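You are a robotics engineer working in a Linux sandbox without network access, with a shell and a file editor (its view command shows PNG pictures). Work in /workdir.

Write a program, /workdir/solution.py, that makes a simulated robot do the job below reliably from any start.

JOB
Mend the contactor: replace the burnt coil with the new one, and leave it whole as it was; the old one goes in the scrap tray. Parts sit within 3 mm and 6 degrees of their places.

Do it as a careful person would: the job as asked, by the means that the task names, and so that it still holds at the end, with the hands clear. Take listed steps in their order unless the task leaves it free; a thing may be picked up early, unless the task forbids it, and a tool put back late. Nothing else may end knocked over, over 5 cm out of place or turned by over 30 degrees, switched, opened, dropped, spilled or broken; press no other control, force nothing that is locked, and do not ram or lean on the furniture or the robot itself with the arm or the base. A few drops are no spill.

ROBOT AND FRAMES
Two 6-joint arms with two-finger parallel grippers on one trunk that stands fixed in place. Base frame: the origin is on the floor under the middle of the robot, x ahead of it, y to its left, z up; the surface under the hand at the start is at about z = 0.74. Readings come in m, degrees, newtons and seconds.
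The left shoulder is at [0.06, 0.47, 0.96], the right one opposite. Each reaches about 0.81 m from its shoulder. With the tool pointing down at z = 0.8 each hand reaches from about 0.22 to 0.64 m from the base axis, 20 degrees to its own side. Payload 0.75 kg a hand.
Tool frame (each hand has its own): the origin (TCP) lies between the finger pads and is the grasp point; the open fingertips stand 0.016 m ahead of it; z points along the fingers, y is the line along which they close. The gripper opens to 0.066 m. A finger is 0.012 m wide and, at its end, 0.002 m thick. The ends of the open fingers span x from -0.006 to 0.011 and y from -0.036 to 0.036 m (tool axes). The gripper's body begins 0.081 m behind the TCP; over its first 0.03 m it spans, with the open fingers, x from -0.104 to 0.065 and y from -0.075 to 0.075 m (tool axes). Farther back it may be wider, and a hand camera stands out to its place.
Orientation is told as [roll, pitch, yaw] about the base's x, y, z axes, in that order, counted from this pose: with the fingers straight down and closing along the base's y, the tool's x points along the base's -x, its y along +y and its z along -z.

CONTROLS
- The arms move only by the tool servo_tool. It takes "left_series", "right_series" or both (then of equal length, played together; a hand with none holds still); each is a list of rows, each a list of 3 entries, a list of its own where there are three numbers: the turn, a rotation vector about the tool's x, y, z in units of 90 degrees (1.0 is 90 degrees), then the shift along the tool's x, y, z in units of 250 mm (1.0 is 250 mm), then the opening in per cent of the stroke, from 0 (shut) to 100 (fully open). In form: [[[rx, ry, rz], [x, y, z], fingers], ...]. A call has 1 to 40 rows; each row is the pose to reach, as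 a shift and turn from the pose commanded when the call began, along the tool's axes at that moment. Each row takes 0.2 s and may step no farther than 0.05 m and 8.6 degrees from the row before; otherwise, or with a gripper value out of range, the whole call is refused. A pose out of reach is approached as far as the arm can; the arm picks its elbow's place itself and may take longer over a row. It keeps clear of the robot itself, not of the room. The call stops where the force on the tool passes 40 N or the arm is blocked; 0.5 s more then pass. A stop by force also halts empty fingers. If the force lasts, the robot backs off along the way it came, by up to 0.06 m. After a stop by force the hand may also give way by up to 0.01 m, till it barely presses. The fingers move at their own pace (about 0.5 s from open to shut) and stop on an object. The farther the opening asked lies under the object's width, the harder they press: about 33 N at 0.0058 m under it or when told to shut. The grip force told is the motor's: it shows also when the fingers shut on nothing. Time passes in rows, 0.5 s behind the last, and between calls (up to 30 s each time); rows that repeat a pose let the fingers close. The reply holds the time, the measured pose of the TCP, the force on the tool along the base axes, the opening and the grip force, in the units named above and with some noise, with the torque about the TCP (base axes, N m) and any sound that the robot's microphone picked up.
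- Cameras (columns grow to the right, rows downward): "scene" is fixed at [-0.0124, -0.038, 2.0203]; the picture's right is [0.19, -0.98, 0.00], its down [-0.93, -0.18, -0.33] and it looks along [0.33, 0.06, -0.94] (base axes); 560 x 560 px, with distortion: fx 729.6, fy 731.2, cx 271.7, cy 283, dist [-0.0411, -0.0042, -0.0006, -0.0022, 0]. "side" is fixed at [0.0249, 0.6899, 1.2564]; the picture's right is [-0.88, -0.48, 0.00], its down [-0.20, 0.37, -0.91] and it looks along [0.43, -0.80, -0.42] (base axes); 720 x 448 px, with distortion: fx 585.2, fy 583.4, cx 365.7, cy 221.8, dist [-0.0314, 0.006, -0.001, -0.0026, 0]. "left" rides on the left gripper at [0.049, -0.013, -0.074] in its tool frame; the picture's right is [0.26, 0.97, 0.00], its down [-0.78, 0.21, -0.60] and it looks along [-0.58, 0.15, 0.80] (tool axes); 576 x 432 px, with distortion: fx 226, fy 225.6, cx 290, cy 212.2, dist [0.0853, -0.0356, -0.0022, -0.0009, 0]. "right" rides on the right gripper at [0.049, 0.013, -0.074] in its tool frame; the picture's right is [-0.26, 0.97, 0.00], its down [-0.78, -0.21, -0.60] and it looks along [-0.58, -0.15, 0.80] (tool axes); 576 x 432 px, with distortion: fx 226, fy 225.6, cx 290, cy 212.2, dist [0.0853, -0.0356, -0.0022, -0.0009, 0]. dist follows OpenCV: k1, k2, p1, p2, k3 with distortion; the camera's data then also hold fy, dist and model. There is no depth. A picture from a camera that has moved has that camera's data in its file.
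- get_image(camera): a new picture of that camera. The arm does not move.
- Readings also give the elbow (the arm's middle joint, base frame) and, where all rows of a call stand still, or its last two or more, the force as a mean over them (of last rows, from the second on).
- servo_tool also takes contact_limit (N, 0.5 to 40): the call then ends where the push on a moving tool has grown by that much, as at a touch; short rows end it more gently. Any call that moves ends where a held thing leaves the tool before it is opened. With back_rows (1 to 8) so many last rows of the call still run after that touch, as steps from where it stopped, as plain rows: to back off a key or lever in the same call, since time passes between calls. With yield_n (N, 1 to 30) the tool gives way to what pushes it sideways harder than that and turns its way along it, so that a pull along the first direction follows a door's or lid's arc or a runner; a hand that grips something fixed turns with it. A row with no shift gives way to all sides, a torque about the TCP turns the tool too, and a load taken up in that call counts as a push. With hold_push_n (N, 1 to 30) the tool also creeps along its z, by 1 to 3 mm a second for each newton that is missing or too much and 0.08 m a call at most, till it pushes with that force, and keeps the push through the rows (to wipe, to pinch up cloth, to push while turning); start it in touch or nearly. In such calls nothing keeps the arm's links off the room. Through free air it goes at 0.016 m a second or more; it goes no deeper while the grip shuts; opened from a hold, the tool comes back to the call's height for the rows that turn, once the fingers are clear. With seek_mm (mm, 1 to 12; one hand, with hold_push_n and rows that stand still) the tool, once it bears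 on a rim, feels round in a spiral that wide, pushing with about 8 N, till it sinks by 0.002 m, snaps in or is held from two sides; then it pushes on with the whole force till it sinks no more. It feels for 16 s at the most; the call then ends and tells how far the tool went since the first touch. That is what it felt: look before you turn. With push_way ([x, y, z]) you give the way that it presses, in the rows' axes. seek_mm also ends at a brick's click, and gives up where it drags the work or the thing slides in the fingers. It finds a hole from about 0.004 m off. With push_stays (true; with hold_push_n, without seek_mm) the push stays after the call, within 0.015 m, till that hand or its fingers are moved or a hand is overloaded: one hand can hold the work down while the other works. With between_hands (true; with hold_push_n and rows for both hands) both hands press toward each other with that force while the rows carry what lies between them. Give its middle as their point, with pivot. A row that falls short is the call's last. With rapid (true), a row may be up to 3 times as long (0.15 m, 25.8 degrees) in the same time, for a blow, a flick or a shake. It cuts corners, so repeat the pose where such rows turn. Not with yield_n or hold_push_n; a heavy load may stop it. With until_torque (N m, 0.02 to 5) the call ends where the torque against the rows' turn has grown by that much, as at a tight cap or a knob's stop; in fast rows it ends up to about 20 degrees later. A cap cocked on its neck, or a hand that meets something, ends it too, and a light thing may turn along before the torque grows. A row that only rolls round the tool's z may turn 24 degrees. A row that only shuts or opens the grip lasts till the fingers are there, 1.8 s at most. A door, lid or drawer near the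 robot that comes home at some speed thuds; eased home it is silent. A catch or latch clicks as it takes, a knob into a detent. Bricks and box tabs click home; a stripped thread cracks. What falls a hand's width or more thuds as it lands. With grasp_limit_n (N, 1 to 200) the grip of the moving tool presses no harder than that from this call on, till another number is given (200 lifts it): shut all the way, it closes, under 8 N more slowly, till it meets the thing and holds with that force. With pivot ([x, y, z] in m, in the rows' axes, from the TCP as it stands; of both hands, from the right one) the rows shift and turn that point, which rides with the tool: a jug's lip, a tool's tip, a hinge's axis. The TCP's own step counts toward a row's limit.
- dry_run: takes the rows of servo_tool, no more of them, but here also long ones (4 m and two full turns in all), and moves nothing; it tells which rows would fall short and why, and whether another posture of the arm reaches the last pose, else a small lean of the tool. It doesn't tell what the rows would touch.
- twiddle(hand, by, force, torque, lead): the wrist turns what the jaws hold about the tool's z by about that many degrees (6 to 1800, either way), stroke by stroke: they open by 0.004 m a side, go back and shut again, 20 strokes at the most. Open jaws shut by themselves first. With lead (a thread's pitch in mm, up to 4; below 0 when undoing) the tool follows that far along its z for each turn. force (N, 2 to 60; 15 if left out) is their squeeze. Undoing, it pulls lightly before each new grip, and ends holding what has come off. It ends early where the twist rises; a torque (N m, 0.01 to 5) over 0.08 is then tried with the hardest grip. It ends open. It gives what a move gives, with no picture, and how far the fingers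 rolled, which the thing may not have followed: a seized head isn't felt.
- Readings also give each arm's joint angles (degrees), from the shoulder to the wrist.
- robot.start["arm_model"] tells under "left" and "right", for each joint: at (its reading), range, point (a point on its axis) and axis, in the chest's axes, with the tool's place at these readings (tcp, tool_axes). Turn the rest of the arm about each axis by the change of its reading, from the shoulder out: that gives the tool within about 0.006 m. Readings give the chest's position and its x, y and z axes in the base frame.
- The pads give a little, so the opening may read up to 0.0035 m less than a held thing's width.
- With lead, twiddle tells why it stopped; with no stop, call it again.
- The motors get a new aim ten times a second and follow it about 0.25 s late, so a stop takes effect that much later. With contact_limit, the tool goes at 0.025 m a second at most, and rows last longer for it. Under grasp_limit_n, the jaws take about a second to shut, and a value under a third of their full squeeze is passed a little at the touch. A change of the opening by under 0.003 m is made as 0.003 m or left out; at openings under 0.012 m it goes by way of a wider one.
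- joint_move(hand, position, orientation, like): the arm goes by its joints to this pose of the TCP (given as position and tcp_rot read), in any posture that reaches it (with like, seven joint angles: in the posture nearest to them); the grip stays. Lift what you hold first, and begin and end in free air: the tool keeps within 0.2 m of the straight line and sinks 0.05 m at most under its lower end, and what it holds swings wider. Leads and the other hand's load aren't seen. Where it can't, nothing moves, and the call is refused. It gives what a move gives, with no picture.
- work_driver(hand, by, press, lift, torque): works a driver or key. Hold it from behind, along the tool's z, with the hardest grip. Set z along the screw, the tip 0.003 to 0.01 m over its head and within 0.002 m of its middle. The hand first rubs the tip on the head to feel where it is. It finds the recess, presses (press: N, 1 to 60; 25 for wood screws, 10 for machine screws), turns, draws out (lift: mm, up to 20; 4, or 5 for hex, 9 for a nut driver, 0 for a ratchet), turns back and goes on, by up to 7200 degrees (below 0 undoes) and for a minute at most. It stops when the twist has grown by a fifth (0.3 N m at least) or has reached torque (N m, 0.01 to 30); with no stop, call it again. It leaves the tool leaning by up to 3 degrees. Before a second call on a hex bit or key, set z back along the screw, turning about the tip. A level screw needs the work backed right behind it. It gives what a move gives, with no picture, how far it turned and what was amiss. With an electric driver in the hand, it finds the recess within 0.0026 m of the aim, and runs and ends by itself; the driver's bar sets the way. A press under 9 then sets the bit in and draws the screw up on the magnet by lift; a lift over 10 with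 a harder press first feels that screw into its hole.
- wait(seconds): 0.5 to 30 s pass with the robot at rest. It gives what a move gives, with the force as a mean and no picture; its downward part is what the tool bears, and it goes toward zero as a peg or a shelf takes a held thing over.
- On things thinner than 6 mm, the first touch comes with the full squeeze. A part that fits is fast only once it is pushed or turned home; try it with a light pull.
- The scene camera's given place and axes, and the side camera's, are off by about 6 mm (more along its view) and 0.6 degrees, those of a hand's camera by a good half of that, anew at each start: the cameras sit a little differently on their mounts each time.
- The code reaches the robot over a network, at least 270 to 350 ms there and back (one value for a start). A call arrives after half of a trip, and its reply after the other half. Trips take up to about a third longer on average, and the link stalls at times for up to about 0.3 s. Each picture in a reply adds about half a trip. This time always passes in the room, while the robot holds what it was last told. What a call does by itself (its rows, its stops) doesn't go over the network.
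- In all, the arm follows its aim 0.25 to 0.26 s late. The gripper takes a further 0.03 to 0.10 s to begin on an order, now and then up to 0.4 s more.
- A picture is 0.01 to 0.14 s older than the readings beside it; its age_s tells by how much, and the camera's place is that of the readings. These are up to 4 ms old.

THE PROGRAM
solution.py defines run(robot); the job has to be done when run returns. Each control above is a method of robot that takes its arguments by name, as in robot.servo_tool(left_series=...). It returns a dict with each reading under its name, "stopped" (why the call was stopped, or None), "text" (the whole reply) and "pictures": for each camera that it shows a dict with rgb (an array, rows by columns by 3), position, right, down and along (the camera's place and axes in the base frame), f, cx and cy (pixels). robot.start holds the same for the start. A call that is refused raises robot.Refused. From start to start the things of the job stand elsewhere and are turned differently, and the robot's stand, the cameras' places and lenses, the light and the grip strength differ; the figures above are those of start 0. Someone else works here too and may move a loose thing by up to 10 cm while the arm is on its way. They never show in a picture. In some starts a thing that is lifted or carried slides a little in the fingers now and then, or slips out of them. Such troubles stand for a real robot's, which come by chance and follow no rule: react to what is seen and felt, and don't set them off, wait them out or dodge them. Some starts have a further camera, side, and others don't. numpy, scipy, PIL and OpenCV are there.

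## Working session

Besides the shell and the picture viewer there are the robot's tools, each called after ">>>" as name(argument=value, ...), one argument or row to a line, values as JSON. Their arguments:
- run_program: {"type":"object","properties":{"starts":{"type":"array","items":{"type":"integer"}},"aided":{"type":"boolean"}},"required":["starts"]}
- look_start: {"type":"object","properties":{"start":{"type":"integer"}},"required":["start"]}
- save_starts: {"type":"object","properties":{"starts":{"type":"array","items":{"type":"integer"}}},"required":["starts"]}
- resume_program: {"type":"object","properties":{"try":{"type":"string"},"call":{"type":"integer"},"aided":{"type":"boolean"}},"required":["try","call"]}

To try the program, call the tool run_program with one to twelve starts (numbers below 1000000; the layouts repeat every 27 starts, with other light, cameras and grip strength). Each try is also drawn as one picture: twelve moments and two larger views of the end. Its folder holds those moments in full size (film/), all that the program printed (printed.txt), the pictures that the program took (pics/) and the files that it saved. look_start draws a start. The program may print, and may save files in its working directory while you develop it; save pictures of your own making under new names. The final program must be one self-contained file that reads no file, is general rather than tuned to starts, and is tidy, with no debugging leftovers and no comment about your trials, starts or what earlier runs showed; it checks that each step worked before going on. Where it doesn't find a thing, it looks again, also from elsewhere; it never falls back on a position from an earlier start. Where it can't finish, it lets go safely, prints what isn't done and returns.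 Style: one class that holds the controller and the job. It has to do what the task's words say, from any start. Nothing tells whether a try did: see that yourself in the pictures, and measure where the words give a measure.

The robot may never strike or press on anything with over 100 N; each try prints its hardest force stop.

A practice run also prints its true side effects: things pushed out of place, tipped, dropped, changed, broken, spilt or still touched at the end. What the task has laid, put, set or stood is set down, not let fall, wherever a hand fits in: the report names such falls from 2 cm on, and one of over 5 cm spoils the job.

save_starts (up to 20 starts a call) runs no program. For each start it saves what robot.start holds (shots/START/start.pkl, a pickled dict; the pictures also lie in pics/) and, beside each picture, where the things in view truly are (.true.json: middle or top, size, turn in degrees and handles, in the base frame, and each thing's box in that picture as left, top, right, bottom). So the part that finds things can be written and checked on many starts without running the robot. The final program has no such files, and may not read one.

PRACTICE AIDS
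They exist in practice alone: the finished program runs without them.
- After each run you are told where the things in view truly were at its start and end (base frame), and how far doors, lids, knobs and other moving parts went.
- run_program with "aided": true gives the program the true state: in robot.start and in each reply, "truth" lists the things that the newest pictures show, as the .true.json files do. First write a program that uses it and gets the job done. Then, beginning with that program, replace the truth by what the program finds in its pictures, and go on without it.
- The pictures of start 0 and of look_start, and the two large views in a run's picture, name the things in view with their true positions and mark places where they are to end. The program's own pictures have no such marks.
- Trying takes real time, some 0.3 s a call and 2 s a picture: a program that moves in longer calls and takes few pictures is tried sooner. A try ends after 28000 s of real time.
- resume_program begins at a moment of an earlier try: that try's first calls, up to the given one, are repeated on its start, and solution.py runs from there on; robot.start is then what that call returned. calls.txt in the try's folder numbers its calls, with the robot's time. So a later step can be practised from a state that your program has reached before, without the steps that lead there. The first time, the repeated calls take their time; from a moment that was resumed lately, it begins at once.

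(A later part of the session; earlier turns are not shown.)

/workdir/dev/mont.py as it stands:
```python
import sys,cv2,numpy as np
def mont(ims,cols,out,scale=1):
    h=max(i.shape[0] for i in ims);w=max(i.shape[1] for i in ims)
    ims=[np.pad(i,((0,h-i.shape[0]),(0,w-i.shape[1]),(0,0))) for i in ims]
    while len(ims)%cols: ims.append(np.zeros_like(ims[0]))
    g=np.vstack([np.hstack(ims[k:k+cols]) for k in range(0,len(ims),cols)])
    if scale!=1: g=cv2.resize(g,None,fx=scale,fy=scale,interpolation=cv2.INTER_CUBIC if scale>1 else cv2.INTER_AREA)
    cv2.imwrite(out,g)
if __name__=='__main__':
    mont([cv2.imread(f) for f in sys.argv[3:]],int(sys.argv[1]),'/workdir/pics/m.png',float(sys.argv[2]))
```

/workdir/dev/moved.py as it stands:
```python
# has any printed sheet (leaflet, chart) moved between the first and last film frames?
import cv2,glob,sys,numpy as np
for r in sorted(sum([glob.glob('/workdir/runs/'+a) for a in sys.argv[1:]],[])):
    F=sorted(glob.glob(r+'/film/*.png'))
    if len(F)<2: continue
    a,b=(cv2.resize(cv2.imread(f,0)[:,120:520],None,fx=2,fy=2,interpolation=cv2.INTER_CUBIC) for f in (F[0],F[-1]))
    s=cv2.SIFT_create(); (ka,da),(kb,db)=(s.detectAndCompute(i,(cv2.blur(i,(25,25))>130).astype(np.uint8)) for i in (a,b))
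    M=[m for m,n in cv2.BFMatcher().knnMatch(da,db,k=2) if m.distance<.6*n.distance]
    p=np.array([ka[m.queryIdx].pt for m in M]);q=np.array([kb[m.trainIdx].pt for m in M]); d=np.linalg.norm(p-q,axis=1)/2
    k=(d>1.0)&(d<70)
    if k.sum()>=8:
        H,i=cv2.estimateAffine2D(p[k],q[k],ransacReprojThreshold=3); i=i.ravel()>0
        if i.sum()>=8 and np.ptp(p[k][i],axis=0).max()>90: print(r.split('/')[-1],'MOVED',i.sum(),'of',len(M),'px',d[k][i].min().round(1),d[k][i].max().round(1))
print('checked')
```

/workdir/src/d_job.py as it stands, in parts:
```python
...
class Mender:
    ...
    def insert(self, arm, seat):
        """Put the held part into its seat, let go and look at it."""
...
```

>>> run_program(
  starts=[306,307,308,309,310,311,312,313,314,315,316,317],
)

```text
start 306: the program ran to its end; ended at 438 s after 276 calls; force stops 0; side effects: none; picture: runs/069_start306/film.png
truly, at the start (base frame, m): new coil middle [0.291, -0.033, 0.755], turned -134.0 degrees; arc cover middle [0.45, 0.095, 0.809], turned -90.0 degrees; burnt coil middle [0.45, 0.095, 0.767], turned -90.0 degrees; scrap tray top [0.319, -0.144, 0.744], turned -1.0 degrees; scrap tray middle [0.319, -0.144, 0.755], turned -1.0 degrees; brown plug middle [0.335, -0.321, 0.746], turned -90.0 degrees; blue plug middle [0.375, -0.321, 0.746], turned -90.0 degrees; green plug middle [0.295, -0.333, 0.746], turned -90.0 degrees; black plug middle [0.415, -0.333, 0.746], turned -90.0 degrees; grey plug middle [0.255, -0.345, 0.746], turned -90.0 degrees; leaflet middle [0.643, 0.019, 0.873], turned -90.0 degrees
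truly, at the end (base frame, m): new coil middle [0.45, 0.095, 0.767], turned -90.0 degrees; arc cover middle [0.45, 0.095, 0.809], turned -90.0 degrees; burnt coil middle [0.32, -0.145, 0.759], turned -106.0 degrees; scrap tray top [0.319, -0.144, 0.744], turned -1.0 degrees; green plug middle [0.295, -0.333, 0.746], turned -90.0 degrees; grey plug middle [0.255, -0.345, 0.746], turned -90.0 degrees; brown plug middle [0.335, -0.321, 0.746], turned -90.0 degrees; blue plug middle [0.375, -0.321, 0.746], turned -90.0 degrees; black plug middle [0.415, -0.333, 0.746], turned -90.0 degrees; scrap tray middle [0.319, -0.144, 0.755], turned -1.0 degrees; wiring chart middle [0.749, -0.42, 0.873], turned -90.0 degrees

start 307: the program ran to its end; ended at 377 s after 228 calls; force stops 0; side effects: none; picture: runs/069_start307/film.png
truly, at the start (base frame, m): new coil middle [0.329, 0.025, 0.755], turned 70.0 degrees; arc cover middle [0.5, 0.145, 0.809], turned -90.0 degrees; burnt coil middle [0.5, 0.145, 0.767], turned -90.0 degrees; scrap tray top [0.487, 0.009, 0.744], turned -84.0 degrees; scrap tray middle [0.487, 0.009, 0.755], turned -84.0 degrees; brown plug middle [0.385, -0.271, 0.746], turned -90.0 degrees; green plug middle [0.345, -0.283, 0.746], turned -90.0 degrees; blue plug middle [0.425, -0.271, 0.746], turned -90.0 degrees; grey plug middle [0.305, -0.295, 0.746], turned -90.0 degrees; black plug middle [0.465, -0.283, 0.746], turned -90.0 degrees
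truly, at the end (base frame, m): new coil middle [0.5, 0.144, 0.767], turned -90.0 degrees; arc cover middle [0.5, 0.145, 0.809], turned -90.0 degrees; burnt coil middle [0.487, 0.009, 0.759], turned -38.0 degrees; scrap tray top [0.487, 0.009, 0.744], turned -84.0 degrees; grey plug middle [0.305, -0.295, 0.746], turned -90.0 degrees; green plug middle [0.345, -0.283, 0.746], turned -90.0 degrees; brown plug middle [0.385, -0.271, 0.746], turned -90.0 degrees; blue plug middle [0.425, -0.271, 0.746], turned -90.0 degrees; black plug middle [0.465, -0.283, 0.746], turned -90.0 degrees

start 308: the program ran to its end; ended at 533 s after 315 calls; force stops 0; side effects: none; picture: runs/069_start308/film.png
truly, at the start (base frame, m): new coil middle [0.322, -0.048, 0.755], turned 125.0 degrees; arc cover middle [0.5, 0.095, 0.809], turned -90.0 degrees; burnt coil middle [0.5, 0.095, 0.767], turned -90.0 degrees; scrap tray top [0.493, -0.067, 0.744], turned -106.0 degrees; scrap tray middle [0.493, -0.067, 0.755], turned -106.0 degrees; brown plug middle [0.385, -0.321, 0.746], turned -90.0 degrees; green plug middle [0.345, -0.333, 0.746], turned -90.0 degrees; blue plug middle [0.425, -0.321, 0.746], turned -90.0 degrees; grey plug middle [0.305, -0.345, 0.746], turned -90.0 degrees; black plug middle [0.465, -0.333, 0.746], turned -90.0 degrees
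truly, at the end (base frame, m): new coil middle [0.501, 0.094, 0.767], turned -90.0 degrees; arc cover middle [0.5, 0.095, 0.809], turned -90.0 degrees; burnt coil middle [0.493, -0.067, 0.759], turned -46.0 degrees; scrap tray top [0.493, -0.067, 0.744], turned -106.0 degrees; grey plug middle [0.305, -0.345, 0.746], turned -90.0 degrees; green plug middle [0.345, -0.333, 0.746], turned -90.0 degrees; brown plug middle [0.385, -0.321, 0.746], turned -90.0 degrees; blue plug middle [0.425, -0.321, 0.746], turned -90.0 degrees; black plug middle [0.465, -0.333, 0.746], turned -90.0 degrees
Trouble: the armature left the fingers.

start 309: the program ran to its end; ended at 368 s after 224 calls; force stops 0; side effects: none; picture: runs/069_start309/film.png
truly, at the start (base frame, m): new coil middle [0.332, -0.021, 0.755], turned 150.0 degrees; arc cover middle [0.45, 0.195, 0.809], turned -90.0 degrees; burnt coil middle [0.45, 0.195, 0.767], turned -90.0 degrees; scrap tray top [0.325, 0.156, 0.744], turned 11.0 degrees; scrap tray middle [0.325, 0.156, 0.755], turned 11.0 degrees; brown plug middle [0.335, -0.221, 0.746], turned -90.0 degrees; green plug middle [0.295, -0.233, 0.746], turned -90.0 degrees; blue plug middle [0.375, -0.221, 0.746], turned -90.0 degrees; grey plug middle [0.255, -0.245, 0.746], turned -90.0 degrees; black plug middle [0.415, -0.233, 0.746], turned -90.0 degrees; leaflet middle [0.632, 0.168, 0.873], turned -85.0 degrees
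truly, at the end (base frame, m): new coil middle [0.45, 0.195, 0.767], turned -90.0 degrees; arc cover middle [0.45, 0.195, 0.809], turned -90.0 degrees; burnt coil middle [0.324, 0.156, 0.759], turned -49.0 degrees; scrap tray top [0.325, 0.156, 0.744], turned 11.0 degrees; grey plug middle [0.255, -0.245, 0.746], turned -90.0 degrees; green plug middle [0.295, -0.233, 0.746], turned -90.0 degrees; brown plug middle [0.335, -0.221, 0.746], turned -90.0 degrees; black plug middle [0.415, -0.233, 0.746], turned -90.0 degrees; blue plug middle [0.375, -0.221, 0.746], turned -90.0 degrees; scrap tray middle [0.325, 0.156, 0.755], turned 11.0 degrees; leaflet middle [0.632, 0.168, 0.873], turned -85.0 degrees

start 310: the program ran to its end; ended at 1015 s after 392 calls; force stops 1, the hardest at 49 N; side effects: none; picture: runs/069_start310/film.png
truly, at the start (base frame, m): new coil middle [0.414, 0.008, 0.755], turned 75.0 degrees; arc cover middle [0.55, 0.195, 0.809], turned -90.0 degrees; burnt coil middle [0.55, 0.195, 0.767], turned -90.0 degrees; scrap tray top [0.542, 0.047, 0.744], turned 68.0 degrees; green plug middle [0.395, -0.233, 0.746], turned -90.0 degrees; brown plug middle [0.435, -0.221, 0.746], turned -90.0 degrees; grey plug middle [0.355, -0.245, 0.746], turned -90.0 degrees; scrap tray middle [0.542, 0.047, 0.755], turned 68.0 degrees; blue plug middle [0.475, -0.221, 0.746], turned -90.0 degrees; black plug middle [0.515, -0.233, 0.746], turned -90.0 degrees
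truly, at the end (base frame, m): new coil middle [0.55, 0.195, 0.767], turned -94.0 degrees; iron armature middle [0.472, 0.278, 0.77], turned 59.0 degrees; contact carrier middle [0.461, 0.253, 0.75], turned -93.0 degrees; arc cover middle [0.41, 0.203, 0.757], turned -90.0 degrees; burnt coil middle [0.541, 0.045, 0.759], turned -21.0 degrees; scrap tray top [0.542, 0.047, 0.744], turned 68.0 degrees; grey plug middle [0.355, -0.245, 0.746], turned -90.0 degrees; green plug middle [0.395, -0.233, 0.746], turned -90.0 degrees; brown plug middle [0.435, -0.221, 0.746], turned -90.0 degrees; blue plug middle [0.475, -0.221, 0.746], turned -90.0 degrees; black plug middle [0.515, -0.233, 0.746], turned -90.0 degrees
Trouble: the armature left the fingers.
Trouble: the armature does not let the fingers down beside it.
Trouble: the armature does not lie as was thought.
Trouble: the armature can't be taken as it lies.
Trouble: the armature is not where it was expected.
Trouble: the armature is not where it was expected.
Trouble: the armature does not let the fingers down beside it.
Trouble: the armature is not between the fingers.
Trouble: stopped in row 1 (left hand): the force on the tool passed its limit at 49 N (the readings are from after the stop); the commanded pose is now the measured one.
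Trouble: the armature can't be taken as it lies.
Trouble: the armature does not let the fingers down beside it.
Trouble: the armature can't be taken as it lies.
Not done: armature to seat, carrier to seat, cover to seat

start 311: the program ran to its end; ended at 412 s after 257 calls; force stops 0; side effects: none; picture: runs/069_start311/film.png
truly, at the start (base frame, m): new coil middle [0.324, -0.018, 0.755], turned 28.0 degrees; arc cover middle [0.45, 0.145, 0.809], turned -90.0 degrees; burnt coil middle [0.45, 0.145, 0.767], turned -90.0 degrees; scrap tray top [0.455, -0.07, 0.744], turned -90.0 degrees; scrap tray middle [0.455, -0.07, 0.755], turned -90.0 degrees; brown plug middle [0.335, -0.271, 0.746], turned -90.0 degrees; blue plug middle [0.375, -0.271, 0.746], turned -90.0 degrees; green plug middle [0.295, -0.283, 0.746], turned -90.0 degrees; black plug middle [0.415, -0.283, 0.746], turned -90.0 degrees; grey plug middle [0.255, -0.295, 0.746], turned -90.0 degrees; leaflet middle [0.684, 0.131, 0.873], turned -95.0 degrees
truly, at the end (base frame, m): new coil middle [0.451, 0.144, 0.767], turned -90.0 degrees; arc cover middle [0.45, 0.145, 0.809], turned -90.0 degrees; burnt coil middle [0.454, -0.07, 0.759], turned -135.0 degrees; scrap tray top [0.455, -0.07, 0.744], turned -90.0 degrees; green plug middle [0.295, -0.283, 0.746], turned -90.0 degrees; grey plug middle [0.255, -0.295, 0.746], turned -90.0 degrees; brown plug middle [0.335, -0.271, 0.746], turned -90.0 degrees; blue plug middle [0.375, -0.271, 0.746], turned -90.0 degrees; black plug middle [0.415, -0.283, 0.746], turned -90.0 degrees; wiring chart middle [0.749, -0.37, 0.873], turned -90.0 degrees

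start 312: the program ran to its end; ended at 404 s after 252 calls; force stops 0; side effects: none; picture: runs/069_start312/film.png
truly, at the start (base frame, m): new coil middle [0.357, -0.118, 0.755], turned 119.0 degrees; arc cover middle [0.45, 0.045, 0.809], turned -90.0 degrees; burnt coil middle [0.45, 0.045, 0.767], turned -90.0 degrees; scrap tray top [0.331, 0.011, 0.744], turned 87.0 degrees; scrap tray middle [0.331, 0.011, 0.755], turned 87.0 degrees; brown plug middle [0.335, -0.371, 0.746], turned -90.0 degrees; blue plug middle [0.375, -0.371, 0.746], turned -90.0 degrees; green plug middle [0.295, -0.383, 0.746], turned -90.0 degrees; black plug middle [0.415, -0.383, 0.746], turned -90.0 degrees; grey plug middle [0.255, -0.395, 0.746], turned -90.0 degrees
truly, at the end (base frame, m): new coil middle [0.451, 0.045, 0.767], turned -90.0 degrees; arc cover middle [0.45, 0.045, 0.809], turned -90.0 degrees; burnt coil middle [0.331, 0.011, 0.759], turned -63.0 degrees; scrap tray top [0.331, 0.01, 0.744], turned 87.0 degrees; green plug middle [0.295, -0.383, 0.746], turned -90.0 degrees; brown plug middle [0.335, -0.371, 0.746], turned -90.0 degrees; grey plug middle [0.255, -0.395, 0.746], turned -90.0 degrees; blue plug middle [0.375, -0.371, 0.746], turned -90.0 degrees; black plug middle [0.415, -0.383, 0.746], turned -90.0 degrees; wiring chart middle [0.749, -0.47, 0.873], turned -90.0 degrees

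start 313: the program ran to its end; ended at 402 s after 242 calls; force stops 0; side effects: none; picture: runs/069_start313/film.png
truly, at the start (base frame, m): new coil middle [0.314, -0.221, 0.755], turned 91.0 degrees; arc cover middle [0.4, 0.045, 0.809], turned -90.0 degrees; burnt coil middle [0.4, 0.045, 0.767], turned -90.0 degrees; scrap tray top [0.373, -0.114, 0.744], turned -84.0 degrees; scrap tray middle [0.373, -0.114, 0.755], turned -84.0 degrees; blue plug middle [0.325, -0.371, 0.746], turned -90.0 degrees; brown plug middle [0.285, -0.371, 0.746], turned -90.0 degrees; black plug middle [0.365, -0.383, 0.746], turned -90.0 degrees; green plug middle [0.245, -0.383, 0.746], turned -90.0 degrees; grey plug middle [0.205, -0.395, 0.746], turned -90.0 degrees; leaflet middle [0.672, 0.016, 0.873], turned -89.0 degrees
truly, at the end (base frame, m): new coil middle [0.4, 0.045, 0.767], turned -91.0 degrees; arc cover middle [0.4, 0.045, 0.809], turned -90.0 degrees; burnt coil middle [0.37, -0.112, 0.759], turned -175.0 degrees; scrap tray top [0.373, -0.114, 0.744], turned -84.0 degrees; black plug middle [0.365, -0.383, 0.746], turned -90.0 degrees; blue plug middle [0.325, -0.371, 0.746], turned -90.0 degrees; brown plug middle [0.285, -0.371, 0.746], turned -90.0 degrees; green plug middle [0.245, -0.383, 0.746], turned -90.0 degrees; grey plug middle [0.205, -0.395, 0.746], turned -90.0 degrees; wiring chart middle [0.699, -0.47, 0.873], turned -90.0 degrees; scrap tray middle [0.373, -0.114, 0.755], turned -84.0 degrees

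start 314: the program ran to its end; ended at 409 s after 237 calls; force stops 0; side effects: none; picture: runs/069_start314/film.png
truly, at the start (base frame, m): new coil middle [0.333, 0.179, 0.755], turned -134.0 degrees; arc cover middle [0.45, 0.195, 0.809], turned -90.0 degrees; burnt coil middle [0.45, 0.195, 0.767], turned -90.0 degrees; scrap tray top [0.343, -0.031, 0.744], turned 131.0 degrees; scrap tray middle [0.343, -0.031, 0.755], turned 131.0 degrees; brown plug middle [0.335, -0.221, 0.746], turned -90.0 degrees; green plug middle [0.295, -0.233, 0.746], turned -90.0 degrees; blue plug middle [0.375, -0.221, 0.746], turned -90.0 degrees; grey plug middle [0.255, -0.245, 0.746], turned -90.0 degrees; leaflet middle [0.65, 0.141, 0.873], turned -80.0 degrees; black plug middle [0.415, -0.233, 0.746], turned -90.0 degrees
truly, at the end (base frame, m): new coil middle [0.451, 0.195, 0.767], turned -90.0 degrees; arc cover middle [0.45, 0.195, 0.809], turned -90.0 degrees; burnt coil middle [0.343, -0.029, 0.759], turned -64.0 degrees; scrap tray top [0.343, -0.031, 0.744], turned 131.0 degrees; grey plug middle [0.255, -0.245, 0.746], turned -90.0 degrees; green plug middle [0.295, -0.233, 0.746], turned -90.0 degrees; brown plug middle [0.335, -0.221, 0.746], turned -90.0 degrees; black plug middle [0.415, -0.233, 0.746], turned -90.0 degrees; blue plug middle [0.375, -0.221, 0.746], turned -90.0 degrees
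Trouble: the new coil is not where it was expected.

start 315: the program ran to its end; ended at 426 s after 254 calls; force stops 0; side effects: none; picture: runs/069_start315/film.png
truly, at the start (base frame, m): new coil middle [0.321, 0.001, 0.755], turned -28.0 degrees; arc cover middle [0.5, 0.145, 0.809], turned -90.0 degrees; burnt coil middle [0.5, 0.145, 0.767], turned -90.0 degrees; scrap tray top [0.505, -0.07, 0.744], turned -90.0 degrees; scrap tray middle [0.505, -0.07, 0.755], turned -90.0 degrees; green plug middle [0.345, -0.283, 0.746], turned -90.0 degrees; brown plug middle [0.385, -0.271, 0.746], turned -90.0 degrees; grey plug middle [0.305, -0.295, 0.746], turned -90.0 degrees; blue plug middle [0.425, -0.271, 0.746], turned -90.0 degrees; leaflet middle [0.737, 0.201, 0.873], turned -87.0 degrees; black plug middle [0.465, -0.283, 0.746], turned -90.0 degrees
truly, at the end (base frame, m): new coil middle [0.501, 0.145, 0.767], turned -90.0 degrees; arc cover middle [0.5, 0.145, 0.809], turned -90.0 degrees; burnt coil middle [0.503, -0.071, 0.759], turned -45.0 degrees; scrap tray top [0.505, -0.07, 0.744], turned -90.0 degrees; grey plug middle [0.305, -0.295, 0.746], turned -90.0 degrees; green plug middle [0.345, -0.283, 0.746], turned -90.0 degrees; brown plug middle [0.385, -0.271, 0.746], turned -90.0 degrees; blue plug middle [0.425, -0.271, 0.746], turned -90.0 degrees; black plug middle [0.465, -0.283, 0.746], turned -90.0 degrees

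start 316: the program ran to its end; ended at 355 s after 220 calls; force stops 0; side effects: none; picture: runs/069_start316/film.png
truly, at the start (base frame, m): new coil middle [0.475, 0.024, 0.755], turned -57.0 degrees; arc cover middle [0.35, 0.045, 0.809], turned -90.0 degrees; burnt coil middle [0.35, 0.045, 0.767], turned -90.0 degrees; scrap tray top [0.357, -0.1, 0.744], turned 73.0 degrees; scrap tray middle [0.357, -0.1, 0.755], turned 73.0 degrees; leaflet middle [0.661, 0.042, 0.873], turned -95.0 degrees; blue plug middle [0.275, -0.371, 0.746], turned -90.0 degrees; black plug middle [0.315, -0.383, 0.746], turned -90.0 degrees; brown plug middle [0.235, -0.371, 0.746], turned -90.0 degrees; green plug middle [0.195, -0.383, 0.746], turned -90.0 degrees
truly, at the end (base frame, m): new coil middle [0.351, 0.044, 0.767], turned -90.0 degrees; arc cover middle [0.35, 0.045, 0.809], turned -90.0 degrees; burnt coil middle [0.358, -0.097, 0.759], turned -122.0 degrees; scrap tray top [0.357, -0.1, 0.744], turned 73.0 degrees; black plug middle [0.315, -0.383, 0.746], turned -90.0 degrees; blue plug middle [0.275, -0.371, 0.746], turned -90.0 degrees; brown plug middle [0.235, -0.371, 0.746], turned -90.0 degrees; green plug middle [0.195, -0.383, 0.746], turned -90.0 degrees; grey plug middle [0.155, -0.395, 0.746], turned -90.0 degrees; wiring chart middle [0.649, -0.47, 0.873], turned -90.0 degrees; scrap tray middle [0.357, -0.1, 0.755], turned 73.0 degrees

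start 317: the program ran to its end; ended at 738 s after 363 calls; force stops 0; side effects: none; picture: runs/069_start317/film.png
truly, at the start (base frame, m): new coil middle [0.286, -0.177, 0.755], turned 87.0 degrees; arc cover middle [0.45, 0.045, 0.809], turned -90.0 degrees; burnt coil middle [0.45, 0.045, 0.767], turned -90.0 degrees; scrap tray top [0.455, -0.17, 0.744], turned -90.0 degrees; scrap tray middle [0.455, -0.17, 0.755], turned -90.0 degrees; leaflet middle [0.714, 0.009, 0.873], turned -98.0 degrees; brown plug middle [0.335, -0.371, 0.746], turned -90.0 degrees; green plug middle [0.295, -0.383, 0.746], turned -90.0 degrees; blue plug middle [0.375, -0.371, 0.746], turned -90.0 degrees; grey plug middle [0.255, -0.395, 0.746], turned -90.0 degrees
truly, at the end (base frame, m): new coil middle [0.451, 0.044, 0.767], turned -90.0 degrees; arc cover middle [0.45, 0.045, 0.809], turned -90.0 degrees; burnt coil middle [0.454, -0.168, 0.759], turned -60.0 degrees; scrap tray top [0.455, -0.17, 0.744], turned -90.0 degrees; green plug middle [0.295, -0.383, 0.746], turned -90.0 degrees; brown plug middle [0.335, -0.371, 0.746], turned -90.0 degrees; blue plug middle [0.375, -0.371, 0.746], turned -90.0 degrees; grey plug middle [0.255, -0.395, 0.746], turned -90.0 degrees; black plug middle [0.415, -0.383, 0.746], turned -90.0 degrees; scrap tray middle [0.455, -0.17, 0.755], turned -90.0 degrees; wiring chart middle [0.749, -0.47, 0.873], turned -90.0 degrees
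Trouble: the burnt coil is not where it was expected.
Trouble: the new coil left the fingers.
Trouble: the armature left the fingers.
```

```bash
cd /workdir; cmp solution.py final_v069.py && echo same; for d in runs/069*; do echo "$d: $(cat $d/printed.txt | tr '\n' ' ' | cut -c1-300)"; done
```

```text
same
runs/069_start306: 
runs/069_start307: 
runs/069_start308: Trouble: the armature left the fingers. 
runs/069_start309: 
runs/069_start310: Trouble: the armature left the fingers. Trouble: the armature does not let the fingers down beside it. Trouble: the armature does not lie as was thought. Trouble: the armature can't be taken as it lies. Trouble: the armature is not where it was expected. Trouble: the armature is not where it was exp
runs/069_start311: 
runs/069_start312: 
runs/069_start313: 
runs/069_start314: Trouble: the new coil is not where it was expected. 
runs/069_start315: 
runs/069_start316: 
runs/069_start317: Trouble: the burnt coil is not where it was expected. Trouble: the new coil left the fingers. Trouble: the armature left the fingers. 
```

```bash
cd /workdir; python3 dev/moved.py '069*' 2>&1 | tail -15; ls runs/069_start317/film; python3 - <<'EOF'
import sys,glob,cv2,numpy as np
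sys.path.insert(0,'/workdir/dev')
from mont import mont
ims=[]
for d in sorted(glob.glob('/workdir/runs/069_*')):
    fs=sorted((f for f in glob.glob(d+'/pics/*.png') if 'scene' not in f and 'side' not in f),key=lambda f:int(f.split('/')[-1].split('_')[0]))
    def red(f):
        im=cv2.imread(f).astype(int); return im
    # the last hand picture, and those in which the armature and the carrier were last checked
    for f in (fs[-14],fs[-9],fs[-1]):
        im=cv2.resize(cv2.imread(f),(288,216),interpolation=cv2.INTER_AREA); cv2.putText(im,d[-3:]+' '+f.split('/')[-1][:3],(4,16),0,.55,(0,255,255),2); ims.append(im)
mont(ims,6,'/workdir/pics/m.png')
EOF
```

```text
checked
00_0s.png
01_32s.png
02_67s.png
03_94s.png
04_127s.png
05_162s.png
06_234s.png
07_322s.png
08_388s.png
09_493s.png
10_626s.png
11_738s.png
```

View /workdir/pics/m.png

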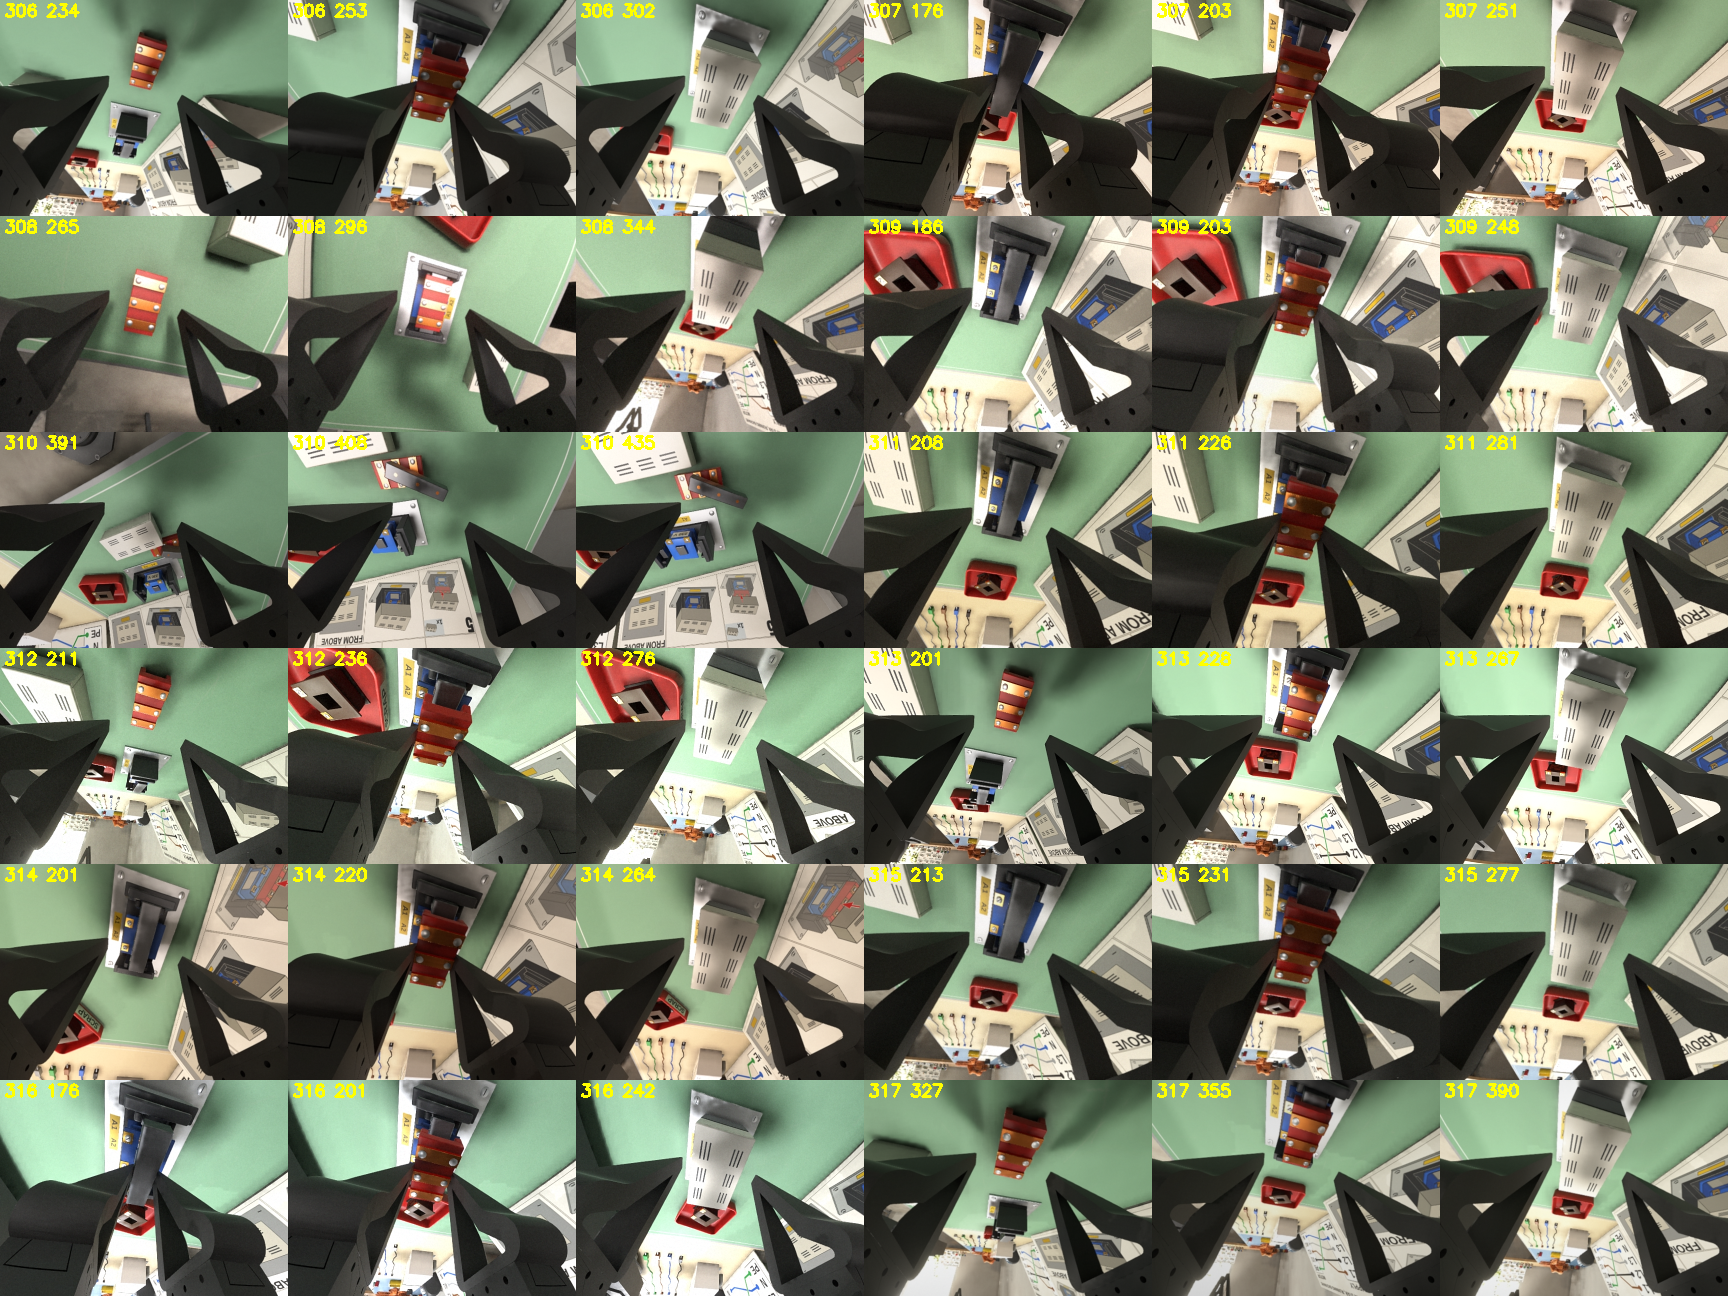

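View /workdir/runs/069_start310/film.png

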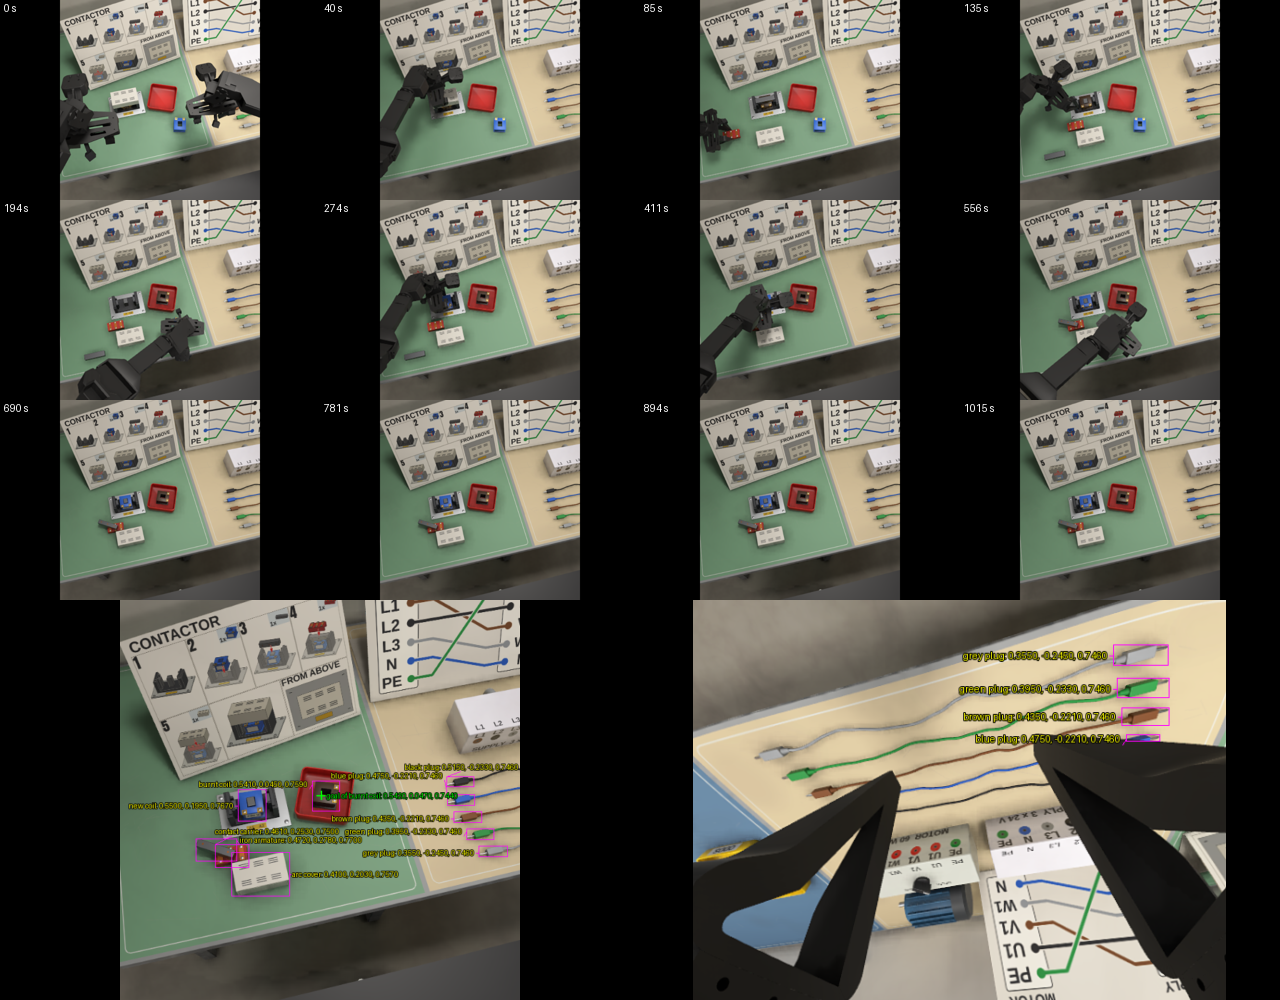

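```bash
cd /workdir; cmp solution.py runs/069_start317/solution.py && echo "same as tested"; grep -n "^import\|^from\|^class \|open(\|pickle\|truth\|print(" solution.py
```

```text
same as tested
7:from contextlib import suppress
8:from operator import itemgetter
9:from types import SimpleNamespace
11:import cv2
12:import numpy as np
13:from scipy.spatial.transform import Rotation
744:class Mender:
1644:                print(f"Trouble: {trouble}.")
1658:            print("Not done:", ", ".join(f"{name} to {where}" for name, where in undone))
```

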